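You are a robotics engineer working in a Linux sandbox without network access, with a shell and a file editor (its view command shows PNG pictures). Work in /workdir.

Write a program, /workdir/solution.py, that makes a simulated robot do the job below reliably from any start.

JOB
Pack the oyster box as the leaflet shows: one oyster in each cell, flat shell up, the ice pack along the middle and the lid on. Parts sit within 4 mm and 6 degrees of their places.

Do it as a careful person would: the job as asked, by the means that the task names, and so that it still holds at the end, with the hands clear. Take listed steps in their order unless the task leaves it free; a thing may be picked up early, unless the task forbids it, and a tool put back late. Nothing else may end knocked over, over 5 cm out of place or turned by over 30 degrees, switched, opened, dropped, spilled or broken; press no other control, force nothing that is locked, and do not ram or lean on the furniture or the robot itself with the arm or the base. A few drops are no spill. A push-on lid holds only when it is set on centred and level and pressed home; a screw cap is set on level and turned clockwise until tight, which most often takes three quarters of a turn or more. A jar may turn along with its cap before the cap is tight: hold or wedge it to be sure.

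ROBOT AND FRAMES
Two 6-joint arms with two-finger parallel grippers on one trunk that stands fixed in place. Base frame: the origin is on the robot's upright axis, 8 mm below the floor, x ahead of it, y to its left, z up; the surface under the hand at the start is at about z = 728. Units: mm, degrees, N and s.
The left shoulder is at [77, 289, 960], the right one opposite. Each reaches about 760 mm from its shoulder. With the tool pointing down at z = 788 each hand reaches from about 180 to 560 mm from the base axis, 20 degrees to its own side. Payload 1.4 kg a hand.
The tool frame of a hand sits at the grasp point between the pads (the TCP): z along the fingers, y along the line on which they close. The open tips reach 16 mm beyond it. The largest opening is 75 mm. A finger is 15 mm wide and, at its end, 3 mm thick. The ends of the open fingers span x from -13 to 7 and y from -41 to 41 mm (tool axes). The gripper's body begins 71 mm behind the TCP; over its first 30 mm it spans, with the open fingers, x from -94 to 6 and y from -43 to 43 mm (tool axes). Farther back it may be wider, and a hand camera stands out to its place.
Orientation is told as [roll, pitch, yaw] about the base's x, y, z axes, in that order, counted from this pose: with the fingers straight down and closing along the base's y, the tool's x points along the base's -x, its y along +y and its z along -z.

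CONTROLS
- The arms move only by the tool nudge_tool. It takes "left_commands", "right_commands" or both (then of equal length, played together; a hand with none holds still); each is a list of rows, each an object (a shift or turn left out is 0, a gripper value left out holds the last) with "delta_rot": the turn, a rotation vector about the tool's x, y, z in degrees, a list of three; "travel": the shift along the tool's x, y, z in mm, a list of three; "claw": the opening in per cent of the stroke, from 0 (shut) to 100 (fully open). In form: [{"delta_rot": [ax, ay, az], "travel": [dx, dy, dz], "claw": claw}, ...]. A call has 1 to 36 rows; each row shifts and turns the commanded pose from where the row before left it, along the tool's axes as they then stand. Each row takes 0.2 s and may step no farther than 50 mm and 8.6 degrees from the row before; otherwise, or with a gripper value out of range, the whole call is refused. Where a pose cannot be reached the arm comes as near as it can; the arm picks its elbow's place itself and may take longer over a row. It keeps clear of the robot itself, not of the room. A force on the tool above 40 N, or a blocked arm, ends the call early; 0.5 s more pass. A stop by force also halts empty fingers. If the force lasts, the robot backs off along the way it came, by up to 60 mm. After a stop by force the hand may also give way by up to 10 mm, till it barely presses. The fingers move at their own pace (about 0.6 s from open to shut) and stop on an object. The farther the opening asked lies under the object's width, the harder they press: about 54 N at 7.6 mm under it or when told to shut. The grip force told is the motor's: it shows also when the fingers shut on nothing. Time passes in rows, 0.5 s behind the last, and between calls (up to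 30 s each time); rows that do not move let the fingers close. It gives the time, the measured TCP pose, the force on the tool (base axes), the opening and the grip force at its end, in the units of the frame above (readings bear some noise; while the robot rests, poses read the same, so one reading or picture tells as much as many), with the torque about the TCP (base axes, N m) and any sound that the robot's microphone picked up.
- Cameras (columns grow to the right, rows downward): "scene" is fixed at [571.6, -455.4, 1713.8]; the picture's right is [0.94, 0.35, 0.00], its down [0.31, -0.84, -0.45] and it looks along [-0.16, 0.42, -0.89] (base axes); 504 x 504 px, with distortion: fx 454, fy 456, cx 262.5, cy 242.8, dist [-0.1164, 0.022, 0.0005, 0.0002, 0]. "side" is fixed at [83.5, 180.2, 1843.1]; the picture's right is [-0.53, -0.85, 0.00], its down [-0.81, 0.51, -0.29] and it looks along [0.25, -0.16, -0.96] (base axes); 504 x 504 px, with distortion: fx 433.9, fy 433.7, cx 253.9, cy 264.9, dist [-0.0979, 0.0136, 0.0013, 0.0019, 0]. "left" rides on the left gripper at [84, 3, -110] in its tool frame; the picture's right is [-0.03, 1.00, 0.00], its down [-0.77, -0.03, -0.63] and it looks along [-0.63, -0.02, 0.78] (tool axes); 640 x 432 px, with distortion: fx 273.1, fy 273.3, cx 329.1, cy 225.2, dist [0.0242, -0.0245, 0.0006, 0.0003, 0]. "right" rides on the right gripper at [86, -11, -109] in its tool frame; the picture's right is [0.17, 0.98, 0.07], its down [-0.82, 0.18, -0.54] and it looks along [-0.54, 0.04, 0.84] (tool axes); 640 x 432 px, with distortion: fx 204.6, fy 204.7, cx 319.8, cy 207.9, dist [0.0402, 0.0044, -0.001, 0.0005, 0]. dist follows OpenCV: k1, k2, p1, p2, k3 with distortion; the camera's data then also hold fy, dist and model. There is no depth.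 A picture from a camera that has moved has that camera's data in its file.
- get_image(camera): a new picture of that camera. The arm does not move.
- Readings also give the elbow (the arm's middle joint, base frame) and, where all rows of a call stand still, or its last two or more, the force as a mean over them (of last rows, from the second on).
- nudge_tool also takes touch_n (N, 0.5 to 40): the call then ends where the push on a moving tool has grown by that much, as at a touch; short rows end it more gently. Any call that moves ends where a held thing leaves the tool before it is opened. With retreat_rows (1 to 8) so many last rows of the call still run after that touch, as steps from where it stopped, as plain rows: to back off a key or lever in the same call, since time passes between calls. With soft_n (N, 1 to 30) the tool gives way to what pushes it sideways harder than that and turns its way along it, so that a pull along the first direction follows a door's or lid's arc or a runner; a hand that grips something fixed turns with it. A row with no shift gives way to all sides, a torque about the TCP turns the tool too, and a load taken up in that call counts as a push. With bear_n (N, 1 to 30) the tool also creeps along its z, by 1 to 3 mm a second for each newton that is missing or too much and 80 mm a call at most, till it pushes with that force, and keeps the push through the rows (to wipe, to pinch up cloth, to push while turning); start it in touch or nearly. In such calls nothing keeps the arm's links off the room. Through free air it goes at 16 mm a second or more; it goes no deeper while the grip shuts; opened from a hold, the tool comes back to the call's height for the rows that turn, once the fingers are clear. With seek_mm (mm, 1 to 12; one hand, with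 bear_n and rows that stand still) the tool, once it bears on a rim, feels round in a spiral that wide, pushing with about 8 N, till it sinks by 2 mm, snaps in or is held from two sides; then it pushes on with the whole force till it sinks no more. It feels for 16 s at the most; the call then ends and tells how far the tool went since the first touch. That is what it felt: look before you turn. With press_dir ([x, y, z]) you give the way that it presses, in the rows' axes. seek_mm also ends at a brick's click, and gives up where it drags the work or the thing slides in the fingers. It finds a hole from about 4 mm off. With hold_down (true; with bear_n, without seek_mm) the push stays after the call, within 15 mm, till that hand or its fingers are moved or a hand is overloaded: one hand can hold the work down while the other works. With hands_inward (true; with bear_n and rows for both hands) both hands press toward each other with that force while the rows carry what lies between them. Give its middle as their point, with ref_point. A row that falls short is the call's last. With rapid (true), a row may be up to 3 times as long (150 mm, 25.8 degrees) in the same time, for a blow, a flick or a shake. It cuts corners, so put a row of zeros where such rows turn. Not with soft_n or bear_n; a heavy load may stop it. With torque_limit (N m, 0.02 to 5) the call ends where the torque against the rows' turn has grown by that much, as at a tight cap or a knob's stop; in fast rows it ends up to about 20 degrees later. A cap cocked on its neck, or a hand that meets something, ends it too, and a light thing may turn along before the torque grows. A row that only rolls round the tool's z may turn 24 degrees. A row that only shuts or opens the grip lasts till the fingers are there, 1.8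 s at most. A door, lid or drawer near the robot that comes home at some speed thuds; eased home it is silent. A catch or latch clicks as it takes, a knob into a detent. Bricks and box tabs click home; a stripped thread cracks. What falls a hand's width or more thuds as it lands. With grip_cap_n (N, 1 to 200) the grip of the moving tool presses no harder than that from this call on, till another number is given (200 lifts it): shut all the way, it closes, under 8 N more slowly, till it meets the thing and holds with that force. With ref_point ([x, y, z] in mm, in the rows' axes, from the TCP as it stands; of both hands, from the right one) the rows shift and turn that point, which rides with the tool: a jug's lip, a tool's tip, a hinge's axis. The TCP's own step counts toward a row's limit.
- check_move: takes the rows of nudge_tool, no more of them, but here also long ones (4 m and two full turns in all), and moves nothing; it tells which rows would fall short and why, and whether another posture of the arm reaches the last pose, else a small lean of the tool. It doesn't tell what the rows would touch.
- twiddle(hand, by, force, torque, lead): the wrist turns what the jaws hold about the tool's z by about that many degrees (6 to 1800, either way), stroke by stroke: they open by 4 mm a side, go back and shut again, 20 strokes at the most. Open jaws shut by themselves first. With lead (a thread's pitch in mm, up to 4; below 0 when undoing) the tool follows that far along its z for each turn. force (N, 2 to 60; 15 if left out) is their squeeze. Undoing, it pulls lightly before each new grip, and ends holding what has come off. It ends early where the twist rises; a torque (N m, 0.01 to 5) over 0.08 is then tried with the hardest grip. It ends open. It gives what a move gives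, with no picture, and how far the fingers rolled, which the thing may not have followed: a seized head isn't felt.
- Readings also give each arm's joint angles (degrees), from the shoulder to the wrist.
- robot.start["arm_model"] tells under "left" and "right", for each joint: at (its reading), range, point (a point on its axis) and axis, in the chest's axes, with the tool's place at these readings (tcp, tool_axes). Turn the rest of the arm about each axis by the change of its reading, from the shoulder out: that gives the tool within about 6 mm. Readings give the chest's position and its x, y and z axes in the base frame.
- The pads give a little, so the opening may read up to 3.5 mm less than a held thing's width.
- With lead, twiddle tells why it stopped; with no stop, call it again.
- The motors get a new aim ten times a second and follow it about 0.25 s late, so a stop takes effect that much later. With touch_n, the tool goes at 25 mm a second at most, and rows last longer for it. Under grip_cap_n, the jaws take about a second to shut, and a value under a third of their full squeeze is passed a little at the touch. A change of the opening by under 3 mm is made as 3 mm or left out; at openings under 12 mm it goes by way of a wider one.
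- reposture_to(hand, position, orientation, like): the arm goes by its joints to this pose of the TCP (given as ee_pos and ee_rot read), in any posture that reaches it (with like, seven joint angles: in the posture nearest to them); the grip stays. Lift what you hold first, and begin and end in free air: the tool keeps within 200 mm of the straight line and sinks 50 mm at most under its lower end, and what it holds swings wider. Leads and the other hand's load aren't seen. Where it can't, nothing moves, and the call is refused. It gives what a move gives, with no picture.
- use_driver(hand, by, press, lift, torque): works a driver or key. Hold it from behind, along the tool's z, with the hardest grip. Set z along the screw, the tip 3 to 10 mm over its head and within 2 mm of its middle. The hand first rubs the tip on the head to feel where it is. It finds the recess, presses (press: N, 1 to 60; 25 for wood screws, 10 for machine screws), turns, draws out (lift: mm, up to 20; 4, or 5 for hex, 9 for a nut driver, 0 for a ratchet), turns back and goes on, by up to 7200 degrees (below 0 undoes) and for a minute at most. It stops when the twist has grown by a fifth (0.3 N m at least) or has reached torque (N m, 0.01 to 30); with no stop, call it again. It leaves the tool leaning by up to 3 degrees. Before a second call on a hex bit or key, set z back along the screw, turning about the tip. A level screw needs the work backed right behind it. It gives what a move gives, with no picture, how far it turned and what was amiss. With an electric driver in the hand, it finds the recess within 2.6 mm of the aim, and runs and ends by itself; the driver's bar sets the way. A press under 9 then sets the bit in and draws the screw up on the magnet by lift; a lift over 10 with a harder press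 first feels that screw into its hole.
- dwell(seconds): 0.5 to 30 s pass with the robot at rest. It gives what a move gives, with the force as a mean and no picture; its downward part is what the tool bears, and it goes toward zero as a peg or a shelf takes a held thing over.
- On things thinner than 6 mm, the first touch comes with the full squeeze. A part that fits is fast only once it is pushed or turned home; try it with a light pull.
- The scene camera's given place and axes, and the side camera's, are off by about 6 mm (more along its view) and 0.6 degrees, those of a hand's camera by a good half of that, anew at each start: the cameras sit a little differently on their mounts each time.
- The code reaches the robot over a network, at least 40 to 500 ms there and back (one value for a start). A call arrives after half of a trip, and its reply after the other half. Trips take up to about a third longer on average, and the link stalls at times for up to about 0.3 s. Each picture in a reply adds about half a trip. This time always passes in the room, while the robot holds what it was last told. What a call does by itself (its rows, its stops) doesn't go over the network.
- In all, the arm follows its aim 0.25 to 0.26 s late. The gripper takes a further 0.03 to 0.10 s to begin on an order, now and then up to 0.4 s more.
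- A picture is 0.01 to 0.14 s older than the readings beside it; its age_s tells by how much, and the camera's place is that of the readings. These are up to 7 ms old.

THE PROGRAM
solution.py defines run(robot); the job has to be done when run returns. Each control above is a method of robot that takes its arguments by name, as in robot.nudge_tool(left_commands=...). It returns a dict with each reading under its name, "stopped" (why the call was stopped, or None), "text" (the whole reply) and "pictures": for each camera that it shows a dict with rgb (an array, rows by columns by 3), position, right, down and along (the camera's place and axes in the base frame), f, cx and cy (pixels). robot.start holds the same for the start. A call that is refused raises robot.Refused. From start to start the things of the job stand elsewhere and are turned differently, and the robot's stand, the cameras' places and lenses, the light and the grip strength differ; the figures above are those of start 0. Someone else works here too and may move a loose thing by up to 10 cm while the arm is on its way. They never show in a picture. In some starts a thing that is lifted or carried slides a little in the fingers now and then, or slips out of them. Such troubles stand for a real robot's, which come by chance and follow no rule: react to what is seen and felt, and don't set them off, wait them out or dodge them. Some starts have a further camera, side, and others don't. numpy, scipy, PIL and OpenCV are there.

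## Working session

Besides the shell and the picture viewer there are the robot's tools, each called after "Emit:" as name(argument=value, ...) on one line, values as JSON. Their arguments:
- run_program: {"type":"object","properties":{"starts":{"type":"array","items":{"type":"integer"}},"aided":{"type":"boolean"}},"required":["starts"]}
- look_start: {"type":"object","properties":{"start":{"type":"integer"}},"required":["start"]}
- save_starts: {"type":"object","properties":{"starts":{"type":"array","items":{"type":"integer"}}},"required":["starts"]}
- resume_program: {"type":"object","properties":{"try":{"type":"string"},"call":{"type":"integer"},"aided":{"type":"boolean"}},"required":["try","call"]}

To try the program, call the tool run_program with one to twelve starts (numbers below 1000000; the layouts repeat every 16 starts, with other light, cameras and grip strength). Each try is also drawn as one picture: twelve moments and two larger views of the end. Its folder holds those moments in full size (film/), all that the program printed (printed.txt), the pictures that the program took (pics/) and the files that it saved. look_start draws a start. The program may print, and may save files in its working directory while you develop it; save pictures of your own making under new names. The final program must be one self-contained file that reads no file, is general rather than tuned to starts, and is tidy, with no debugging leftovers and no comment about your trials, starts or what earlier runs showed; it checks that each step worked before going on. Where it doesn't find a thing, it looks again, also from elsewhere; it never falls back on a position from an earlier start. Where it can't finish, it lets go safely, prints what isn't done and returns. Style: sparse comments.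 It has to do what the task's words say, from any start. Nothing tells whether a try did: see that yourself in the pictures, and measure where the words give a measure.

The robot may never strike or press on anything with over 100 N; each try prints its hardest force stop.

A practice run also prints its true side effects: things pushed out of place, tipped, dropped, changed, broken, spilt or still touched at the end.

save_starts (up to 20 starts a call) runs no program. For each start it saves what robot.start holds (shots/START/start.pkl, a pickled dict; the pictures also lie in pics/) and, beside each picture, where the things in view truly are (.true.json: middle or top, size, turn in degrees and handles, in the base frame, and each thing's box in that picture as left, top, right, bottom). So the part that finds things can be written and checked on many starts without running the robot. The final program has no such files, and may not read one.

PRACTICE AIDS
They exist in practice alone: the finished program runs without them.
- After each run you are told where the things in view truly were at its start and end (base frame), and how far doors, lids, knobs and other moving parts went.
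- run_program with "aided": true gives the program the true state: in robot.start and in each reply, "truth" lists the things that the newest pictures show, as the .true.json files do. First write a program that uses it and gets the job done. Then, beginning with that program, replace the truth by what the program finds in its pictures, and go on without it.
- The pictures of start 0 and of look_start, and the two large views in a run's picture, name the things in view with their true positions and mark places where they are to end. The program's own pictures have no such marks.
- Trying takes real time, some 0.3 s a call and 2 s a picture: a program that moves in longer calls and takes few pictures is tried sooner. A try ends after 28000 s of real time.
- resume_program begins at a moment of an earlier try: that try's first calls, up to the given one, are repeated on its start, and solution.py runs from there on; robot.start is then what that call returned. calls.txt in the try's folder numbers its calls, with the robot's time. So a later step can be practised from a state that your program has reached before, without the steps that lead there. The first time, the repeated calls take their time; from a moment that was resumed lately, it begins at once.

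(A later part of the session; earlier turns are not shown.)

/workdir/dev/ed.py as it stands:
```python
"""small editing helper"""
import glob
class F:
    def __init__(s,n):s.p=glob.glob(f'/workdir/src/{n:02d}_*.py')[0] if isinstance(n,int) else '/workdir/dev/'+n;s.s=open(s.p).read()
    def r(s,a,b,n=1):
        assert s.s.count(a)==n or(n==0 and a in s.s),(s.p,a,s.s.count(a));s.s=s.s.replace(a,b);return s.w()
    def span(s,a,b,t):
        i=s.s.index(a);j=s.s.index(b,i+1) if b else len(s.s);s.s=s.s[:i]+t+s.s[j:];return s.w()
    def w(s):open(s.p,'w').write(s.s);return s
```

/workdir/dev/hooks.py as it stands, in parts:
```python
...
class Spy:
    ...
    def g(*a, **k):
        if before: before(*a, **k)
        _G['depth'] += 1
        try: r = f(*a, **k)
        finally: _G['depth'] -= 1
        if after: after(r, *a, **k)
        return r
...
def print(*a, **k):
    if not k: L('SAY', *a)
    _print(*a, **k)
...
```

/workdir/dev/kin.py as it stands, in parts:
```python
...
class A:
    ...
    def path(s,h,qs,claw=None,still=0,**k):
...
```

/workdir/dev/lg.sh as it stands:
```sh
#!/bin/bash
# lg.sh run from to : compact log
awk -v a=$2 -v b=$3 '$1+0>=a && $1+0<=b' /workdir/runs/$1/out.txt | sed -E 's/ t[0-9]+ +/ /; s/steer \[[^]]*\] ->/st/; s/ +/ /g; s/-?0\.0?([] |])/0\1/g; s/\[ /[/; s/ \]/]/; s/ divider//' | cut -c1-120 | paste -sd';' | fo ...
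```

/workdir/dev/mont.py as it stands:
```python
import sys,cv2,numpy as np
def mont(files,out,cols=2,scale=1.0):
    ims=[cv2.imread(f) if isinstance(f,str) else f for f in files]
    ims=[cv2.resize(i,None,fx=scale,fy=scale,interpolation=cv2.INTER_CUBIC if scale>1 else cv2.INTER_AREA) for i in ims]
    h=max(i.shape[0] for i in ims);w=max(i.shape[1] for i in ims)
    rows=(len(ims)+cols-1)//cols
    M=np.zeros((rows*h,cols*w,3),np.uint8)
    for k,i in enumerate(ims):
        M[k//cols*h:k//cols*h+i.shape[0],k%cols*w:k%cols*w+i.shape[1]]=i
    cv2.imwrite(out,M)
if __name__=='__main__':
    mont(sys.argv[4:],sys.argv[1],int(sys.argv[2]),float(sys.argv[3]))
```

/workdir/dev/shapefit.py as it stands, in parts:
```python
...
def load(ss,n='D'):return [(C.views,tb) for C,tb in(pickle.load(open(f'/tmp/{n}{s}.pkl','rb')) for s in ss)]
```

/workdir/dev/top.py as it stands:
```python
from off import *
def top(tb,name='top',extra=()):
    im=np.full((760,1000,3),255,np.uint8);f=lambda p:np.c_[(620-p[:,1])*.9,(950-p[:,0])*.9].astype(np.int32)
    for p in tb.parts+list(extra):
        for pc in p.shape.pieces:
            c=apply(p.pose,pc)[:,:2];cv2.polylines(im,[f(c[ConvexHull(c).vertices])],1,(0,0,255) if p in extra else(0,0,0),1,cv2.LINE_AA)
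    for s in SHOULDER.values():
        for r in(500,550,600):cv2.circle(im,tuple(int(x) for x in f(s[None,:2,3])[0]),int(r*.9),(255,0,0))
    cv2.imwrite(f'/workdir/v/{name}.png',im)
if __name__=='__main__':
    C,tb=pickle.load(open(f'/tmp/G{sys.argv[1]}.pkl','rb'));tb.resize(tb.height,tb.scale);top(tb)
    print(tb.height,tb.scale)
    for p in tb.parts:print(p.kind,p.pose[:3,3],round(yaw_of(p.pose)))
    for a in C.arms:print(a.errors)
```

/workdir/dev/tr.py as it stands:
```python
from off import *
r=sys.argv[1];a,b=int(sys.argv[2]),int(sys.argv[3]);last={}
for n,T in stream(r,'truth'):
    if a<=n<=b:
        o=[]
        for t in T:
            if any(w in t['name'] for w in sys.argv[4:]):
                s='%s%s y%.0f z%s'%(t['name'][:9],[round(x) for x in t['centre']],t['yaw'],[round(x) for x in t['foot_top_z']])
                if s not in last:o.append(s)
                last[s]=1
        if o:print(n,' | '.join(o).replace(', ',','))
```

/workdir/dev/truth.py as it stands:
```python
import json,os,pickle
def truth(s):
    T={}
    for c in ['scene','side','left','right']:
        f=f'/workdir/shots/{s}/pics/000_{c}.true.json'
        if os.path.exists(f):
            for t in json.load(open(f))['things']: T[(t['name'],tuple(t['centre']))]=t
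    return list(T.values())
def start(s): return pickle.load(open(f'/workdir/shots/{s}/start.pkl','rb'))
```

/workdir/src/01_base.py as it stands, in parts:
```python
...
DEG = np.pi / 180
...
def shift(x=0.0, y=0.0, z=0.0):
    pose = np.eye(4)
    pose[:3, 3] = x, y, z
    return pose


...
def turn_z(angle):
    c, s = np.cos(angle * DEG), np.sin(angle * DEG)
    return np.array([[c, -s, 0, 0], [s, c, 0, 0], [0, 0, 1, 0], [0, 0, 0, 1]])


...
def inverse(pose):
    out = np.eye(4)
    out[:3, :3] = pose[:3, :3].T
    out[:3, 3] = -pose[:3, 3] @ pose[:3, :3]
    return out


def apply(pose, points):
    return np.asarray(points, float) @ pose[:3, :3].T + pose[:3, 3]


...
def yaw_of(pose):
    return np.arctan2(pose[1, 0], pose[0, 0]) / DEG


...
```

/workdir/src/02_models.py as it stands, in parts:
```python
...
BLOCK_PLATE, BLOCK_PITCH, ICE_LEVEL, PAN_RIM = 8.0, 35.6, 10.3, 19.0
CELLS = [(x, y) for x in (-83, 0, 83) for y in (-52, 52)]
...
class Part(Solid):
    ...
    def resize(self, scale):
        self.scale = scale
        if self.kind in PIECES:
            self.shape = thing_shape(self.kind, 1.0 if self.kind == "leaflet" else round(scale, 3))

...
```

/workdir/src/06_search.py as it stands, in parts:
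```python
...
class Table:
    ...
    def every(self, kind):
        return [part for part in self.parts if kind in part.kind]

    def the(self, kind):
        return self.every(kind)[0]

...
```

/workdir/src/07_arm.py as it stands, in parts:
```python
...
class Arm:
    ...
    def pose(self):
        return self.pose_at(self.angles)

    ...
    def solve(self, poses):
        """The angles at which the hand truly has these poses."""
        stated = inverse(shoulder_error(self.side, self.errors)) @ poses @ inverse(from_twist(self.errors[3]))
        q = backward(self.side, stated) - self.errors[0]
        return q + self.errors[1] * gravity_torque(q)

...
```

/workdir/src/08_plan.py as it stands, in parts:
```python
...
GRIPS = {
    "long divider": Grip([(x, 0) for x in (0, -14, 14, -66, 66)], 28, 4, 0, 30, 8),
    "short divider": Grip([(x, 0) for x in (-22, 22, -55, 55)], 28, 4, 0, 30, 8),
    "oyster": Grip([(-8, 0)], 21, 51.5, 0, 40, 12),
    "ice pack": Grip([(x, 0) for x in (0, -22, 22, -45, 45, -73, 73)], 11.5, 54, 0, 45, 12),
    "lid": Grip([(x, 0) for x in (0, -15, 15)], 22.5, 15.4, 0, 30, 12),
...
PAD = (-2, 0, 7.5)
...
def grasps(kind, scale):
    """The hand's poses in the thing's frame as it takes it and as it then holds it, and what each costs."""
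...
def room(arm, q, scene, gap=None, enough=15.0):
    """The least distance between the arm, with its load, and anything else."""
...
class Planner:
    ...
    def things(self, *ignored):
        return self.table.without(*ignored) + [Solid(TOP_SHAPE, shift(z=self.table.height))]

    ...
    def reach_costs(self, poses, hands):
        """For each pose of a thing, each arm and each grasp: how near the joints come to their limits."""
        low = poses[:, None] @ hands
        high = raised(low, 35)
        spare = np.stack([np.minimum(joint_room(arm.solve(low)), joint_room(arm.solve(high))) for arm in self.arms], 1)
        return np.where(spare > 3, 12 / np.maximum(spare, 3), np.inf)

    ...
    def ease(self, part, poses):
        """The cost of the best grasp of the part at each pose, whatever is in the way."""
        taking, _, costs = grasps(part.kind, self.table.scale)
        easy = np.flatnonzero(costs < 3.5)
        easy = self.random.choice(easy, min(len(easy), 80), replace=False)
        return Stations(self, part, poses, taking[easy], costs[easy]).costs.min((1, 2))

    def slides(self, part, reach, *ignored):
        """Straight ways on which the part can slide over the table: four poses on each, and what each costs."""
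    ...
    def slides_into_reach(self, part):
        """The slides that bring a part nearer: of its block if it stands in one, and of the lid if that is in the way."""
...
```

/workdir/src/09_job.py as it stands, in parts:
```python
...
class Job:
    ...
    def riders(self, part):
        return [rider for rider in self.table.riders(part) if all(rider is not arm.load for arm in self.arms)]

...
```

View /workdir/v/top.png

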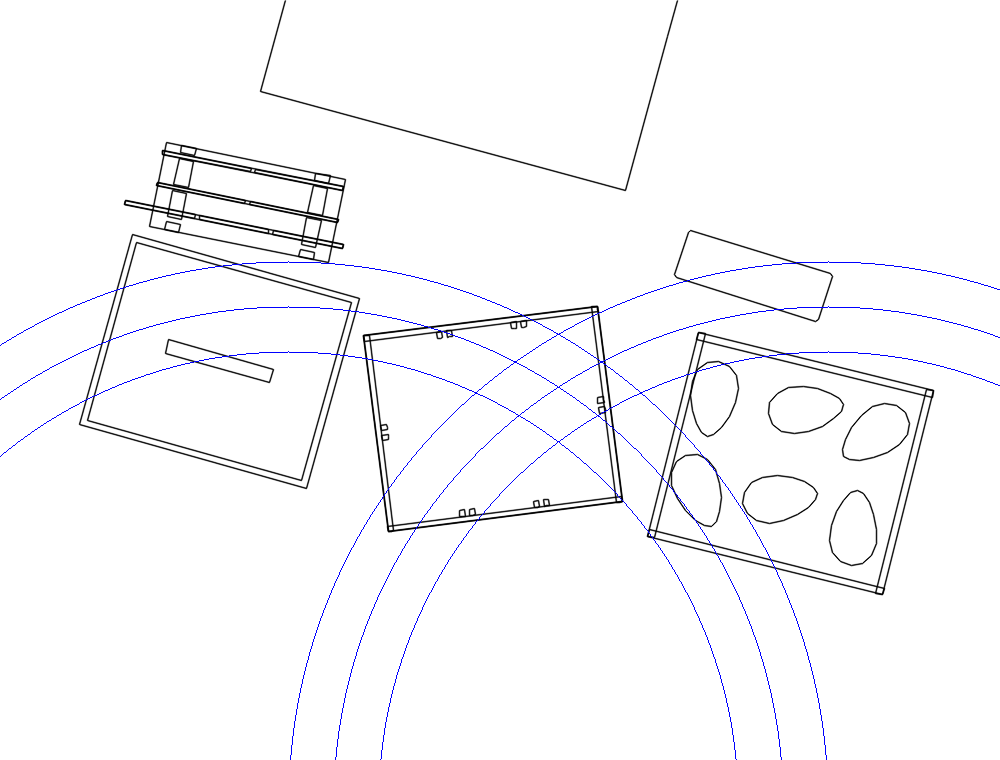

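```bash
cd /workdir/dev && export OMP_NUM_THREADS=1 OPENBLAS_NUM_THREADS=1; cat > /tmp/a.py <<'E'
import sys;sys.path.insert(0,'/workdir/dev')
from off import *
C,tb=pickle.load(open(f'/tmp/G27.pkl','rb'));tb.resize(tb.height,tb.scale);pl=Planner(C.arms,tb);k=tb.scale;box=tb.the('box')
for s in(11,27,43,59):
    try:print(s,[(t['name'][:7],np.round(t['centre']).tolist()) for t in truth(s) if 'box' in t['name'] or 'div' in t['name']])
    except Exception as e:print(e)
def desc(g):return 'x%.0f y%.0f p%.0f r%.0f'%(*apply(g,PAD)[:2],np.arcsin(g[2,0])/DEG,np.arcsin(g[2,1])/DEG)
for a in C.arms:a.q=a.aim=a.home
tb.the('long').pose=tb.the('block').pose@shift(0,-BLOCK_PITCH*k,8*k)
for p in tb.every('divider')+[tb.the('block')]:
    tk,hd,c=grasps(p.kind,k);S=pl.reach_costs(p.pose[None],tk)[0,0]
    print(p.kind,p.pose[:3,3],np.isfinite(S).sum(),[(desc(tk[i]),round(room(C.arms[0],C.arms[0].solve(p.pose@tk[i]),pl.things(p),GRIPS[p.kind].width+6),1)) for i in np.argsort(S+c)[:8] if np.isfinite(S[i])])
tb.the('long').pose=box.pose@shift(z=6)
for p,x in zip(tb.every('short'),(-41,41)):p.pose=box.pose@shift(x,0,6)@turn_z(90)
tk,hd,c=grasps('oyster',k)
for w in(90,-90):
  for x,y in CELLS:
    X=box.pose@shift(x*k,y*k,6)@turn_z(w);E=pl.reach_costs(X[None],hd)[0];o=[]
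    for a,arm in enumerate(C.arms):
        I=np.flatnonzero(np.isfinite(E[a]));R=[room(arm,arm.solve(X@hd[i]),pl.things(),51.5*k+6) for i in I]
        if len(I):o.append((arm.side,len(I),desc(hd[I[np.argmax(R)]]),round(max(R),1)))
    print(w,X[:2,3],o)
E
python3 /tmp/a.py
```

```text
11 [('oyster ', [489.0, 73.0, 764.0]), ('long di', [700.0, 356.0, 757.0]), ('short d', [736.0, 349.0, 757.0]), ('short d', [772.0, 341.0, 757.0]), ('box lid', [555.0, 378.0, 744.0])]
27 [('oyster ', [489.0, 73.0, 764.0]), ('long di', [700.0, 356.0, 757.0]), ('short d', [736.0, 349.0, 757.0]), ('short d', [772.0, 341.0, 757.0]), ('box lid', [555.0, 378.0, 744.0])]
43 [('oyster ', [489.0, 73.0, 764.0]), ('long di', [700.0, 356.0, 757.0]), ('short d', [736.0, 349.0, 757.0]), ('short d', [772.0, 341.0, 757.0]), ('box lid', [555.0, 378.0, 744.0])]
59 [('oyster ', [489.0, 73.0, 764.0]), ('long di', [700.0, 356.0, 757.0]), ('short d', [736.0, 349.0, 757.0]), ('short d', [772.0, 341.0, 757.0]), ('box lid', [555.0, 378.0, 744.0])]
long divider [689.43 352.28 738.96] 0 []
short divider [724.84 345.04 739.27] 0 []
short divider [760.55 339.01 739.27] 0 []
block [724.84 345.04 730.84] 4 [('x76 y-48 p-30 r0', np.float64(-1.0)), ('x76 y-48 p-35 r0', np.float64(1.6)), ('x76 y-48 p-40 r0', np.float64(2.2)), ('x-76 y-48 p-40 r0', np.float64(2.2))]
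90 [547.71  -4.64] [('left', 24, 'x-8 y-0 p-20 r-8', np.float64(-1.4)), ('right', 25, 'x-8 y0 p-30 r-8', np.float64(-2.2))]
90 [442.97 -17.98] [('left', 57, 'x-8 y0 p-0 r-4', np.float64(-0.4)), ('right', 57, 'x-8 y0 p-5 r-4', np.float64(-0.5))]
90 [537.07  78.95] [('left', 44, 'x-8 y0 p-15 r0', np.float64(2.0)), ('right', 9, 'x-8 y0 p-35 r4', np.float64(-2.4))]
90 [432.33  65.61] [('left', 78, 'x-8 y0 p0 r0', np.float64(2.2)), ('right', 42, 'x-8 y0 p-15 r0', np.float64(2.0))]
90 [526.42 162.54] [('left', 58, 'x-8 y-0 p-5 r4', np.float64(-0.6))]
90 [421.68 149.2 ] [('left', 88, 'x-8 y0 p0 r4', np.float64(-0.4)), ('right', 18, 'x-8 y-0 p-25 r8', np.float64(-1.9))]
-90 [547.71  -4.64] [('left', 30, 'x-8 y0 p-15 r-8', np.float64(-1.4)), ('right', 30, 'x-8 y0 p-25 r-8', np.float64(-1.9))]
-90 [442.97 -17.98] [('left', 62, 'x-8 y0 p0 r-4', np.float64(-0.4)), ('right', 63, 'x-8 y0 p0 r-4', np.float64(-0.4))]
-90 [537.07  78.95] [('left', 51, 'x-8 y0 p-10 r0', np.float64(2.0)), ('right', 16, 'x-8 y0 p-24 r12', np.float64(-4.5))]
-90 [432.33  65.61] [('left', 82, 'x-8 y0 p0 r0', np.float64(2.2)), ('right', 46, 'x-8 y0 p-10 r0', np.float64(2.0))]
-90 [526.42 162.54] [('left', 65, 'x-8 y0 p0 r4', np.float64(-0.4)), ('right', 1, 'x-8 y0 p-39 r12', np.float64(-13.4))]
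-90 [421.68 149.2 ] [('left', 92, 'x-8 y0 p0 r4', np.float64(-0.4)), ('right', 23, 'x-8 y0 p-20 r8', np.float64(-1.6))]
```

```bash
cd /workdir/dev && wc -l x_2.py x_3.py; cat x_3.py | cut -c1-200 | head -60; ls ../runs/011_start27 ../runs/010_start27; tail -c 1500 ../runs/011_start27/out.txt
```

```text
  20 x_2.py
  17 x_3.py
  37 total
def run(robot):
  try:
    job=begin(robot);rng=np.random.default_rng(0);E={}
    for x in job.arms:x.resync();x.travel([x.home])
    for a in job.arms:
      for k in range(7):
        while True:
            A=shift(rng.uniform(280,560),rng.uniform(-50,300)*(1 if a.side=='left' else -1),840)@turn_y(-rng.uniform(0,12))@turn_z(rng.uniform(-100,100))@DOWN
            if joint_room(a.solve(raised(A,75)))>6:break
        a.travel([a.home]);a.travel([a.solve(raised(A,75))])
        def rec(t,X):E.setdefault(t,[]).append(np.r_[(a.pose-X)[:3,3],to_twist(a.pose@inverse(X))[3:]])
        rec('travel',raised(A,75))
        for t,h in(('9',66),('fix',66),('22',44),('4',40),('fix2',40),('14',26),('26',0),('fix3',0)):
            a.steer(raised(A,h),5);rec(t,raised(A,h))
      a.travel([a.home]);P('FR',a.friction)
    for t,e in E.items():e=np.array(e);P('RMS',t,np.sqrt((e**2).mean(0)),'mean z %.1f max xy %.1f'%(e[:,2].mean(),np.hypot(*e[:,:2].T).max()))
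  except Exception:P(_tb.format_exc())
../runs/010_start27:
aligns.pkl
calls.txt
ck_64.pkl
film
film.png
follow.pkl
out.txt
pics
printed.txt
solution.py
texts.txt

../runs/011_start27:
aligns.pkl
calls.txt
film
film.png
follow.pkl
out.txt
pics
printed.txt
solution.py
texts.txt
70 t197 align#1 block 0.76 148 [-1.6  7.8  0.   0.  -0.  -0.3]
70 t197 -75 -46 90 -45 [ 14.92  73.81  41.18  20.38 -18.08 -23.55] -3.2683837072400266
70 t197 75 -46 90 -45 [ -0.31  58.46  73.24   1.09  -7.84 -11.92] -9.236507156635454
70 t197 75 -46 90 -40 [ -0.63  61.41  64.35  12.    -6.84 -12.33] -2.7505028991643936
70 t197 75 -46 90 -35 [ -0.94  65.85  53.06  23.82  -5.83 -12.65] -3.3391113959372234
70 t197 75 -46 90 -30 [ -1.24  73.18  36.45  38.07  -4.83 -12.87] -3.8568759473115595
72 t203 align#2 block 0.80 233 [ 0.  -0.1  0.   0.  -0.   0.1]
73 t205 steer [-1.3 -3.8 15.8|-0.3 0.1 -0.5] -> [0.2 1.0 -0.1|0.4 -0.2 0.1]
74 t207 steer [0.2 1.0 13.9|0.4 -0.2 0.1] -> [-4.6 -0.2 -1.9|-0.1 1.0 -0.2]
75 t208 steer [-4.6 -0.2 -1.9|-0.1 1.0 -0.2] -> [0.8 0.3 2.1|0.0 0.1 -0.1]
77 t209 gap 0.0 -> 15.6 F 58
79 t212 steer [12.0 -0.0 -0.0|0.0 0.0 0.0] -> [-0.4 -0.8 0.4|-0.0 0.3 0.0]
79 t212 [4.5, 0.1, -0.8]
80 t214 steer [12.6 -0.8 0.4|-0.0 0.3 0.0] -> [-1.2 -0.4 0.2|-0.0 0.4 -0.2]
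80 t214 [5.1, 0.4, 0.0]
82 t216 steer [-1.5 0.2 -8.0|-0.1 0.4 -0.2] -> [-4.2 -0.1 -5.5|-0.2 1.2 0.0]
82 t216 [5.8, 0.3, -2.3]
84 t218 steer [-4.7 -0.4 2.5|-0.1 1.2 -0.0] -> [-3.3 0.1 -0.0|0.1 1.0 0.0]
85 t221 steer [-3.3 -24.9 -0.0|0.1 1.0 0.0] -> [-1.8 -3.6 -0.2|-0.4 0.4 -0.4]
87 t222 gap 36.0 -> 36.5 F 0
88 t224 steer [0.0 0.0 -30.0|0.0 0.0 0.0] -> [1.1 0.4 4.3|-0.0 -0.5 -0.0]
```

```bash
cd /workdir && ls shots/27 shots/27/pics; python3 -c "
import cv2,numpy as np,glob
ims=[cv2.imread(glob.glob(f'shots/{s}/pics/*scene.png')[0]) for s in (27,18)]
cv2.imwrite('v/a.png',np.hstack([cv2.resize(i,(640,640)) for i in ims]))"
```

```text
shots/27:
pics
start.pkl

shots/27/pics:
000_left.json
000_left.png
000_left.true.json
000_right.json
000_right.png
000_right.true.json
000_scene.json
000_scene.png
000_scene.true.json
000_side.json
000_side.png
000_side.true.json
```

View /workdir/v/a.png

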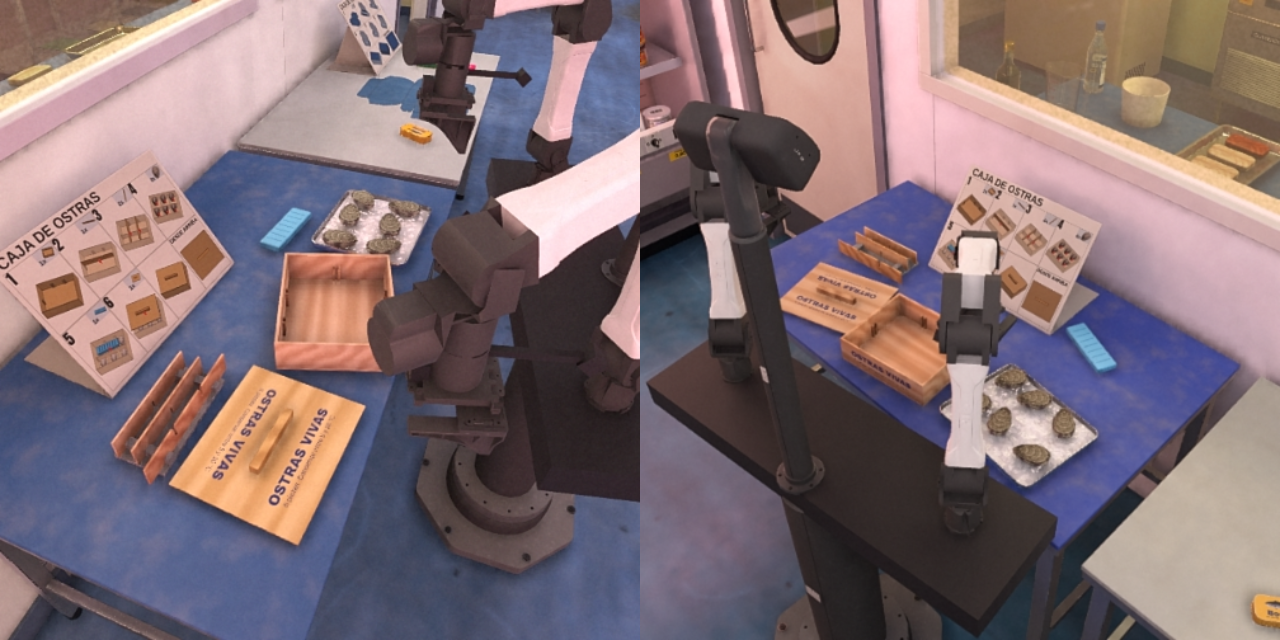

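```bash
cd /workdir/dev && export OMP_NUM_THREADS=1 OPENBLAS_NUM_THREADS=1; cat > /tmp/a.py <<'E'
import sys;sys.path.insert(0,'/workdir/dev')
from top import *
C,tb=pickle.load(open(f'/tmp/G27.pkl','rb'));tb.resize(tb.height,tb.scale);pl=Planner(C.arms,tb);k=tb.scale;box=tb.the('box')
for a in C.arms:a.q=a.aim=a.home
B=tb.the('block');B.pose=shift(731,348,tb.height)@turn_z(-102)
for p,s in zip(tb.every('divider'),(-1,0,1)):p.pose=B.pose@shift(0,s*BLOCK_PITCH*k,8*k)
pickle.dump((C,tb),open('/tmp/G27.pkl','wb'))
lid=tb.the('lid')
def desc(g):return 'x%.0f y%.0f p%.0f r%.0f'%(*apply(g,PAD)[:2],np.arcsin(g[2,0])/DEG,np.arcsin(g[2,1])/DEG)
p=B;tk,hd,c=grasps(p.kind,k);S=pl.reach_costs(p.pose[None],tk)[0,0]
print([(desc(tk[i]),round(room(C.arms[0],C.arms[0].solve(p.pose@tk[i]),pl.things(p,lid),GRIPS[p.kind].width+6),1)) for i in np.argsort(S+c)[:8] if np.isfinite(S[i])])
ways,costs=pl.slides(B,180,lid);print(len(ways))
for r in tb.riders(B):
    e=pl.ease(r,ways[:,-1]@inverse(B.pose)@r.pose);I=np.flatnonzero(np.isfinite(e));print(r.kind,len(I),[((ways[i,-1]-B.pose)[:2,3].tolist(),round(yaw_of(ways[i,-1])+102)) for i in I[np.argsort(costs[I])[:4]]])
w,c=pl.slides(lid,108);print(len(w),sorted({tuple((x[-1]-lid.pose)[:2,3].round().tolist()) for x in w})[:20])
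print(pl.slides_into_reach(tb.the('long')))
E
python3 /tmp/a.py
```

```text
[('x76 y-48 p-30 r0', np.float64(-1.0)), ('x76 y-48 p-35 r0', np.float64(1.6)), ('x76 y-48 p-40 r0', np.float64(2.2))]
2341
long divider 1085 [([-24.0, 0.0], -8), ([-24.0, 12.0], -8), ([-36.0, 0.0], -8), ([-36.0, 12.0], -8)]
short divider 709 [([-60.0, 12.0], -8), ([-60.0, 24.0], -8), ([-60.0, -12.0], -16), ([-72.0, 0.0], -8)]
short divider 436 [([-96.0, 0.0], -24), ([-96.0, 12.0], -24), ([-96.0, -12.0], -24), ([-108.0, 0.0], -16)]
564 [(-108.0, -24.0), (-108.0, -12.0), (-108.0, 0.0), (-96.0, -24.0), (-96.0, -12.0), (-96.0, 0.0), (-96.0, 12.0), (-96.0, 24.0), (-96.0, 36.0), (-84.0, -24.0), (-84.0, -12.0), (-84.0, 0.0), (-84.0, 12.0), (-84.0, 24.0), (-84.0, 36.0), (-84.0, 48.0), (-84.0, 60.0), (-84.0, 72.0), (-72.0, -24.0), (-72.0, -12.0)]
[None]
```

```bash
cd /workdir/dev && export OMP_NUM_THREADS=1 OPENBLAS_NUM_THREADS=1; python3 - <<'E'
from ed import F
f=F(8)
f.r("self.slides(lid, 108)","self.slides(lid, 132)")
f.r("for k in np.argsort(costs)[:150]:","for k in np.argsort(costs)[:800]:")
f.r("part.pose[:3, 3] + moves, 12)]","part.pose[:3, 3] + moves, 8)]")
E
timeout 550 python3 t_plan.py 27 18
```

```text
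27 lo:slide lid x0 p-5 r0 [-72. 120.] -24,slide block x76 p-35 r0 [-156.  -12.] -24,L x0 p-10 r0,| sh:L x22 p-10 r0,| sh:L x22 p-15 r0,| oy:R x-8 p-5 r-4,| oy:R x-8 p-15 r0,| oy:R x-8 p-15 r0T,L x-8 p-25 r-4,| oy:R x-8 p-15 r0T,L x-8 p-5 r4,| oy:R x-8 p0 r0,L x-8 p-25 r0,| oy:R x-8 p0 r0,L x-8 p-20 r4,| ic:R x-22 p-35 r-8,| li:L x0 p-10 r0,| t 15
18 lo:L x14 p10 r8,| sh:slide lid x0 p0 r0 [-72.   0.] -8,slide block x74 p-20 r0 [-108.  -24.] 0,L x22 p0 r0,| sh:L x22 p0 r4,| oy:R x-8 p-0 r-4,| oy:L x-8 p-10 r0,| oy:R x-8 p-15 r0,| oy:R x-8 p-20 r-4,| oy:L x-8 p0 r8,| oy:R x-8 p-5 r0,L x-8 p-5 r4,| ic:R x-22 p-44 r-8,| li:L x0 p0 r0,| t 28
```

```bash
cd /workdir/dev && export OMP_NUM_THREADS=1 OPENBLAS_NUM_THREADS=1; grep -c "left the tool" ../runs/*/texts.txt | grep -v ':0'; grep -n "SAY\|RECOVER\|LOCATED\|GRIP" ../runs/016_start32/out.txt | cut -c1-150; cat ../runs/016_start32/printed.txt | tail -30 | cut -c1-250
```

```text
../runs/016_start32/texts.txt:1
2:64 t189  GRIP left long divider [560. 348. 738.] x0 p-5 r0 to [401.  89. 736.]
37:98 t292  GRIP left short divider [596. 341. 738.] x22 p5 r0 to [360. 101. 736.]
71:130 t368  GRIP left short divider [631. 334. 738.] x22 p5 r8 to [441.  78. 736.]
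110:166 t449  GRIP right oyster [ 359. -213.  741.] x-8 p-5 r0 to [390.  39. 736.]
139:189 t501  GRIP left oyster [390.  44. 737.] x-8 p-5 r0 to [388.  41. 736.]
167:210 t549  GRIP right oyster [ 318. -284.  741.] x-8 p0 r4 to [309.  59. 736.]
169:214 t563  SAY Trying again: the oyster is not where it was.
170:214 t563  RECOVER oyster
173:221 t589   LOCATED box [402.  91. 730.]
175:225 t600   LOCATED oyster [ 333. -220.  741.]
176:225 t600  GRIP right oyster [ 333. -220.  741.] x-8 p0 r4 to [308.  60. 736.]
203:244 t644  GRIP left oyster [290. -96. 741.] x-8 p0 r0 to [413. 142. 736.]
232:267 t698  GRIP right oyster [ 378. -134.  741.] x-8 p-10 r-4 to [471.  19. 736.]
262:289 t746  GRIP left oyster [ 256. -181.  741.] x-8 p-10 r-4 to [497. 121. 736.]
272:301 t780  SAY Trying again: the left arm was stopped: stopped in row 12 (left hand): the held thing left the tool; the commanded pose is now the m
273:301 t780  RECOVER oyster
277:309 t809   LOCATED box [403.  89. 730.]
279:313 t823   LOCATED oyster [424. -57. 791.]
280:313 t823  GRIP left oyster [424. -57. 791.] x-8 p-10 r-4 to [498. 120. 736.]
282:317 t841  SAY Trying again: the oyster is not where it was.
283:317 t841  RECOVER oyster
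285:322 t859   LOCATED box [402.  90. 730.]
288:338 t922  SAY Trying again: the oyster was not found.
289:338 t922  RECOVER oyster
291:343 t944   LOCATED box [403.  89. 730.]
294:360 t1014  SAY Trying again: the oyster was not found.
295:360 t1014  RECOVER oyster
297:367 t1045   LOCATED box [403.  90. 730.]
300:384 t1112  SAY Trying again: the oyster was not found.
Trying again: the oyster is not where it was.
Trying again: the left arm was stopped: stopped in row 12 (left hand): the held thing left the tool; the commanded pose is now the measured one.
Trying again: the oyster is not where it was.
Trying again: the oyster was not found.
Trying again: the oyster was not found.
Trying again: the oyster was not found.
```

```bash
cd /workdir/dev && export OMP_NUM_THREADS=1 OPENBLAS_NUM_THREADS=1; python3 tr.py 016_start32 160 330 cupped | cut -c1-260 | tail -32; ./lg.sh 016_start32 289 318; sed -n '298,301p' ../runs/016_start32/texts.txt | cut -c1-900
```

```text
165 cupped oy[371,-134,752] y101 z[739,766] | cupped oy[352,-214,752] y51 z[739,766] | cupped oy[311,-285,752] y19 z[739,766] | cupped oy[283,-98,752] y19 z[739,766] | cupped oy[249,-181,752] y19 z[739,766] | cupped oy[227,-263,752] y-131 z[739,766]
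177 cupped oy[383,37,821] y167 z[805,837]
180 cupped oy[383,40,759] y168 z[743,775]
189 cupped oy[385,41,747] y165 z[733,760]
201 cupped oy[378,41,819] y168 z[805,833]
204 cupped oy[382,36,761] y169 z[746,775]
210 cupped oy[384,37,747] y170 z[733,760]
214 cupped oy[326,-222,752] y21 z[739,766]
235 cupped oy[305,59,825] y165 z[811,838]
238 cupped oy[299,57,761] y165 z[747,775]
244 cupped oy[383,37,747] y170 z[733,760] | cupped oy[300,57,747] y165 z[733,760]
257 cupped oy[405,144,823] y165 z[809,838]
260 cupped oy[408,139,763] y165 z[749,777]
267 cupped oy[408,138,747] y166 z[733,760]
278 cupped oy[463,13,814] y164 z[800,829]
281 cupped oy[460,16,759] y165 z[745,773]
289 cupped oy[464,16,747] y166 z[733,760] | cupped oy[384,36,747] y170 z[733,760] | cupped oy[301,55,747] y165 z[733,760] | cupped oy[410,138,747] y166 z[733,760]
305 cupped oy[258,-130,752] y31 z[739,766]
289 align#91 box 0.97 458 [-2.5 1.2 0 0 0 0.3];289 align#92 oyster 0.90 57 [-1.7 1.5 -0.1 0 0.2 -1.3];289 MISFIT 0.23 oyster [0.3 0.3 -0.1 0 0.2 -1.4];289 checkpoint;289 GRIP left oyster [256. -181. 741.] x-8 p-10 r-4 to [497. 121. 736.];293 align#93 oyster 0.94 55 [3.1 0.1 0 0 0 0.8];294 st [-0.6 1.2 0.6|0.2 -0.7 -0.1];295 align#94 oyster 0.92 57 [0.2 -0.4 0 0 0 0.3];296 st [2.4 -4.6 4.8|-0.6 -0.6 0];297 st [1.4 -2.2 3.1|-0.2 -0.4 0.1];298 gap 0 -> 50.8 F 54;299 st [0.4 0.3 -0.8|-0.2 -0.4 0.1];299 PUT oyster;300 TEXT stopped in row 12 (left hand): the held thing left the tool; the commanded pose is now the measured one;301 SAY Trying again: the left arm was stopped: stopped in row 12 (left hand): the held thing left the tool; the command;301 RECOVER oyster;302 gap 5.0 -> 6.0 F 0;303 st [-0.1 0.7 1.0|-0.1 -0.1 0.1];309 align#95 box 0.92 771 [-0.7 0.2 0 0 0 -0.3];309 LOCATED box [403. 89. 730];313 align#96 oyster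 0.29 151 [-0.7 -4.3 0 0 0 1.8];313 LOCATED oyster [424. -57. 791.];313 GRIP left oyster [424. -57. 791.] x-8 p-10 r-4 to [498. 120 736.];317 align#97 oyster 0.30 55 [0.6 -0.2 0 0 0 0.1];317 SAY Trying again: the oyster is not where it was.;317 RECOVER oyster
298 nudge_tool {'left_commands': 1} real 1.6 time_s: 772.9 | left_ee_pos: [246.9, -177.6, 777.4] | left_ee_rot: [-4.8, -10.4, -70.4] | left_contact_force: [-3.5, 6.9, 0.4] | left_mean force: [-2.48, 6.98, -0.1] | left_ft_torque: [-0.08, -0.02, -0.05] | left_finger_gap: 50.8 | left_gripper_force: 54.3 | left_joint angles: [67.2, 67.8, 0.0, 44.8, 57.3, 84.6, -3.2] | left_elbow: [162.9, 55.9, 1059.9] | right_ee_pos: [323.2, -483.3, 991.3] | right_ee_rot: [0.2, -10.9, -34.9] | right_contact_force: [1.7, -2.0, 0.4] | right_mean force: [1.81, -1.15, 0.29] | right_ft_torque: [-0.03, -0.08, 0.0] | right_finger_gap: 74.8 | right_gripper_force: 0.1 | right_joint angles: [-34.9, 10.2, 0.0, 89.9, 69.0, 89.8, -0.1] | right_elbow: [114.9, -337.8, 1219.8] | left joints allow a turn about the tool's z of: [40.0, -120.0] | chest position: [-0.1, -0.0, 960.0] | chest axes: [[1.0, 0.0, 0.0], [0.0, 1.0, 0.0
299 nudge_tool {'left_commands': 8} real 2.9 time_s: 775.2 | left_ee_pos: [247.3, -177.2, 807.1] | left_ee_rot: [-4.8, -10.4, -70.4] | left_contact_force: [3.2, -6.1, -0.2] | left_ft_torque: [0.03, 0.04, 0.01] | left_finger_gap: 50.8 | left_gripper_force: 54.1 | left_joint angles: [67.1, 66.5, 0.0, 40.5, 62.9, 84.6, -3.2] | left_elbow: [161.9, 59.0, 1065.1] | right_ee_pos: [323.2, -483.3, 991.3] | right_ee_rot: [0.2, -10.9, -34.9] | right_contact_force: [1.4, -0.3, 0.7] | right_ft_torque: [-0.08, -0.07, 0.03] | right_finger_gap: 74.8 | right_gripper_force: 0.1 | right_joint angles: [-34.9, 10.2, 0.0, 89.9, 69.0, 89.8, -0.1] | right_elbow: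 [114.9, -337.8, 1219.8] | left joints allow a turn about the tool's z of: [60.0, -120.0] | chest position: [-0.1, -0.0, 960.0] | chest axes: [[1.0, 0.0, 0.0], [0.0, 1.0, 0.0], [0.0, 0.0, 1.0]]
300 nudge_tool {'left_commands': 36} real 3.9 time_s: 779.0 | left_ee_pos: [303.4, -128.4, 826.8] | left_ee_rot: [-4.6, -7.1, -41.9] | left_contact_force: [0.0, -1.0, 0.1] | left_ft_torque: [0.0, 0.03, 0.0] | left_finger_gap: 0.0 | left_gripper_force: 39.0 | left_joint angles: [58.2, 60.2, 0.0, 48.3, 63.4, 87.6, 16.1] | left_elbow: [191.1, 88.1, 1091.0] | right_ee_pos: [323.3, -483.4, 991.3] | right_ee_rot: [0.1, -10.9, -34.8] | right_contact_force: [0.3, -0.4, 0.6] | right_ft_torque: [0.0, 0.01, 0.03] | right_finger_gap: 74.8 | right_gripper_force: 0.2 | right_joint angles: [-34.9, 10.3, 0.0, 89.9, 69.0, 89.8, -0.1] | right_elbow: [114.9, -337.8, 1219.8] | left joints allow a turn about the tool's z of: [140.0, -100.0] | chest position: [-0.1, -0.0, 960.0] | chest axes: [[1.0, 0.0, 0.0], [0.0, 1.0, 0.0], [0.0, 0.0, 1.0]] | stopped in row 12 (left hand): the held thing left the tool; the
301 reposture_to {'hand': 'left', 'position': [303.4, -128.4, 826.8], 'orientation': [-4.6, -7.1, -41.9]} real 0.6 time_s: 779.9 | left_ee_pos: [303.0, -128.6, 826.8] | left_ee_rot: [-4.6, -7.1, -42.0] | left_contact_force: [1.1, -2.6, 0.5] | left_ft_torque: [0.05, -0.01, 0.07] | left_finger_gap: 0.0 | left_gripper_force: 39.5 | left_joint angles: [58.2, 60.2, 0.0, 48.3, 63.4, 87.6, 16.1] | left_elbow: [191.1, 88.1, 1091.0] | right_ee_pos: [323.3, -483.4, 991.3] | right_ee_rot: [0.1, -10.9, -34.8] | right_contact_force: [-0.2, -0.4, 0.3] | right_ft_torque: [0.0, 0.0, 0.0] | right_finger_gap: 74.8 | right_gripper_force: 0.0 | right_joint angles: [-34.9, 10.3, 0.0, 89.9, 69.0, 89.8, -0.1] | right_elbow: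 [114.9, -337.8, 1219.8] | chest position: [-0.1, -0.0, 960.0] | chest axes: [[1.0, 0.0, 0.0], [0.0, 1.0, 0.0], [0.0, 0.0, 1.0]]
```

```bash
cd /workdir/dev && ./lg.sh 016_start41 420 500; ./lg.sh 016_start35 60 135 | cut -c1-2500
```

```text
421 align#143 box 0.99 498 [2.7 -0.9 0 0 0 0.1];421 align#144 oyster 0.90 52 [0.6 -0.6 -0.1 0.5 -0.3 0.9];421 align#145 oyster 0.87 54 [-0.8 -0.2 -0.1 0.1 -3.5 0.1];422 st [1.2 -0.7 0.6|-0.4 -0.1 0.1];423 st [-1.1 0.7 1.0|-0.2 0.3 -0.4];423 height 15.0;424 align#146 box 0.99 459 [-0.1 0.4 0 0 0 0];424 align#147 oyster 0.91 43 [0.7 0.5 0.2 0.2 -1. 1.1];424 align#148 oyster 0.95 42 [-1.7 0.9 1.2 -0.3 -4.4 0.5];425 st [0.6 0.6 -0.6|-0.4 -0.4 0];426 st [-0.7 0.6 0.4|-0.3 0.3 0];426 height -0.1;427 gap 52.4 -> 52.1 F 0;428 st [0.4 0.2 -2.3|0.5 0.3 -0.1];429 st [2.1 0.8 -2.9|0.5 0.3 0.2];430 gap 75.0 -> 74.9 F 0;431 align#149 box 0.98 492 [0.4 -0.7 0 0 0 -0.1];431 align#150 oyster 0.97 55 [-1.2 0.7 0 0 -0.2 0.5];431 MISFIT 0.44 oyster [-1.7 -0.1 0 0 -0.1 0.5];431 checkpoint;431 GRIP right ice pack [473. -203. 715.] x0 p-15 r0 to [324. 135. 759.];434 align#151 ice pack 0.98 93 [0.3 -0.7 0 0 0 -0.1];435 st [1.1 1.5 0|-0.1 0.2 0];436 align#152 ice pack 0.95 97 [0.8 -0.1 0 0 0 0];437 st [0.1 -0.1 -0.2|-0.3 0 0];438 gap 0 -> 51.4 F 52;439 st [-1.7 -0.6 -2.0|-0.3 0.4 0];439 PUT ice pack;441 align#153 box 0.65 148 [-1.2 0.2 0 0 0 -0.1];441 SAY Trying again: the box is not where it was.;441 RECOVER ice pack;442 st [-0.8 -3.0 -2.4|-0.3 -0.1 0];446 align#154 box 0.94 705 [-2.2 -0.4 0 0 0 0.1];446 LOCATED box [322. 135. 715.];446 PUT ice pack;449 align#155 box 0.74 145 [0.5 1. 0 0 0 -0.2];449 align#156 ice pack 0.95 77 [0.9 0.1 -0.6 0.5 -0.1 0.1];449 align#157 ice pack 0.95 77 [0.9 0.1 -0.6 0.3 -0.1 0.1];450 st [-2.0 -4.4 -4.7|-0.7 0.6 0];451 st [-1.3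 0.5 -0.9|0.2 0.6 0.1];451 height 13.1;452 align#158 box 0.73 156 [0.1 -0.2 0 0 0 0];452 align#159 ice pack 0.95 77 [0 -0.1 0.2 -0.4 -0.1 0];452 align#160 ice pack 0.95 77 [0 -0.1 0.2 -0.3 -0.1 0];453 st [-0.6 -2.8 -4.0|-0.7 0 0];454 st [0 0.9 -4.1|0.2 -0.2 0];455 st [-1.5 -2.0 -4.3|-0.5 0.1 0];456 st [0.4 0.7 2.8|-0.1 -0.2 0];456 height 2.3;457 gap 75.0 -> 74.9 F 0;458 st [1.3 2.1 7.2|0.5 -0.6 0.1];459 st [1.2 1.5 7.2|0.7 -1.0 -0.3];460 gap 75.0 -> 74.9 F 0;461 align#161 box 0.77 169 [-1.5 0.4 0 0 0 0.2];461 align#162 ice pack 0.98 90 [-1.5 -0.6 -1. -0.1 -0.2 0.4];461 MISFIT 0.33 ice pack [-0.9 0.1 -1. 0 -0.2 0.4];461 checkpoint;461 GRIP left lid [250 386. 715.] x0 p5 r0 to [321. 136. 773.];465 align#163 lid 0.99 185 [-0.3 -0.3 0 0 0 -0.1];466 st [1.1 -0.4 0.5|0 -0.3 0.2];467 align#164 lid 0.98 187 [-0.5 -0.2 0 0 0 -0.2];468 st [-0.4 1.1 0.7|-0.1 -0.3 0.3];469 gap 0 -> 15.0 F 52;470 st [1.6 0.1 -0.1|-0.2 -0.2 -0.2];470 PUT lid;470 SAY Trying again: there is no free way for the left arm.;470 RECOVER lid;471 st [0.5 0.2 -11.1|0.2 -0.3 0.1];475 align#165 box 0.87 693 [-1.4 -0.8 0 0 0 -0.2];475 LOCATED box [320 135. 715.];475 PUT lid;481 align#166 box 0.99 321 [1.1 -0.3 0 0 0 0.1];481 align#167 lid 0.96 325 [0 -0.8 -1. -1.3 -1.1 -0.2];481 align#168 lid 0.96 325 [0 -0.8 -1. -1.3 -1.1 -0.2];482 st [1.7 0.7 -0.7|-0.3 0.1 0.1];484 align#169 box 0.99 318 [0 0 0 0 0 0];484 align#170 lid 0.93 316 [-1.1 -0.3 0.1 0.4 0.1 0];484 align#171 lid 0.93 316 [-1.1 -0.3 0.1 0.3 0.1 0];485 st [-0.7 0.9 0.8|0.2 0.4 0];486 st [2.2 -0.4 -0.1|-0.1 -0.2 -0.2];487 st [0.2 0 0.6|0.2 0.2 0.1];488 wiggled [0.3 -0.2 4.1|-0.3 -0.1 0.2];490 press [0 0 -28.] moved [-1.1 -1.2 -0.2|0 0.1 -0.3];490 height -0.2;491 gap 38.8 -> 38.8 F 0;492 st [0.9 1.2 1.0|0 0.2 0.2];493 st [-1.7 1.3 1.5|-0.4 0 0];494 gap 75.0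 -> 74.5 F 0;496 align#172 box 0.99 222 [0.1 0.8 0 0 0 0];496 align#173 lid 0.95 351 [1.6 0 0.1 0.3 -0.2 0];496 MISFIT 0.41 lid [1.6 0 0.1 0.4 -0.1 0];496 checkpoint
65 checkpoint;65 GRIP left long [369. 562. 724.] x0 p0 r0 to [337. 254. 722.];68 align#1 long 0.98 211 [-3.1 1. 0 0 0 0];69 st [0.1 -0.7 -0.1|0.4 0.5 0.1];70 align#2 long 0.98 206 [0.3 0.1 0 0 0 0];71 st [-0.8 1.2 -0.7|0.7 0.8 -0.2];72 gap 0 -> 3.0 F 56;73 st [1.0 0.8 0.2|0.6 0.4 0.2];73 PUT long;79 align#3 box 0.92 219 [0.7 0.2 0 0 0 0.1];79 align#4 long 0.96 271 [1.8 0.1 0.6 -0.2 -0.8 0];79 align#5 long 0.96 271 [1.8 0.1 0.6 -0.2 -0.8 0];80 st [-0.3 0.8 0.1|0.1 0.1 0.3];81 st [0.7 1.5 0|0 0.1 0.1];82 st [2.9 0.6 -0.4|-0.1 -0.8 0];83 st [2.9 0.1 -0.5|-0.1 -0.7 -0.2];85 align#6 box 0.90 206 [-0.4 -0.8 0 0 0 0.3];85 align#7 long 0.96 249 [-0.8 0.1 -0.9 0.1 0.3 0];85 align#8 long 0.96 249 [-0.8 0.1 -0.9 0.1 0.3 0];86 st [0.2 -0.2 -0.7|0.1 -0.1 -0.2];87 wiggled [1.4 0.1 1.2|0.1 -0.4 -0.2];89 align#9 box 0.82 202 [-0.4 -0.6 0 0 0 0.1];89 align#10 long 0.95 222 [-0.3 0.1 0 0 0.2 0];89 align#11 long 0.95 222 [-0.3 0.1 0.1 0 0.2 0];90 wiggled [-0.5 -0.2 1.3|-0.2 -0.1 -0.2];92 press [0 0 -8.] moved [0.8 1.0 -1.2|0 -0.3 0.2];92 height -1.8;93 gap 27.9 -> 28.2 F 0;94 st [0.5 -0.3 0.1|0 0 -0.1];95 st [0.9 0.8 0.2|-0.1 -0.1 0.2];96 gap 75.0 -> 74.9 F 0;98 align#12 box 0.90 598 [-2.4 0.5 0 0 0 0];98 align#13 long 0.90 288 [0.2 1. -0.1 0.2 -0.4 0.3];98 MISFIT 0.26 long [0.2 1. -0.1 0.2 -0.4 0.3];98 checkpoint;98 GRIP left short [439. 570 724.] x-21 p-5 r0 to [374. 261. 722.];102 align#14 short 0.93 177 [-2.1 1. 0 0 0 -0.1];103 st [-0.4 -1.2 -1.5|0 0.3 0.1];104 align#15 short 0.96 180 [0.5 0.1 0 0 0 0];105 st [-0.2 -0.1 -0.5|0.2 0.2 0];106 gap 0 -> 3.0 F 56;107 st [1.6 1.1 1.3|0.1 -0.2 0.1];107 PUT short;114 align#16 box 0.93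 186 [1. 1.7 0 0 0 -0.3];114 align#17 short 0.95 197 [0.5 0.1 0.9 -0.1 -0.4 0.1];114 align#18 short 0.95 197 [0.6 0.1 0.9 -0.1 -0.4 0.1];115 st [0.3 0.9 -0.6|0.3 -0.1 0.1];116 st [0.2 0 0.1|0.1 0 -0.3];117 st [1.1 -2.5 0.7|-0.8 -0.2 -0.2];118 st [0.9 -3.1 0.6|-0.8 -0.5 -0.2];120 align#19 box 0.85 181 [-0.1 -0.1 0 0 0 0];120 align#20 short 0.91 191 [-0.1 0 0.1 0.1 0.1 0.1];120 align#21 short 0.91 191 [-0.1 0 0.1 0.1 0.1 0.1];121 st [-0.9 0 -0.5|0 0 -0.2];122 wiggled [-0.6 0.3 0.3|0.1 -0.2 0];124 align#22 box 0.73 149 [-1. 0.3 0 0 0 -0.1];124 align#23 short 0.92 172 [0.6 0 -0.5 -0.1 0 0];124 align#24 short 0.93 162 [1.6 0 -0.5 -0.1 0 0];125 wiggled [0.4 1.1 0.9|0 -0.3 0.1];127 press [0 0 -8.] moved [-0.1 -0.7 -0.2|0 -0.1 -0.1];127 height -1.3;128 gap 27.9 -> 28.2 F 0;129 st [0.2 -0.2 0.8|0 -0.1 -0.1];130 st [-1.7 0.4 0.3|0.2 -0.2 -0.1];131 gap 75.0 -> 
```

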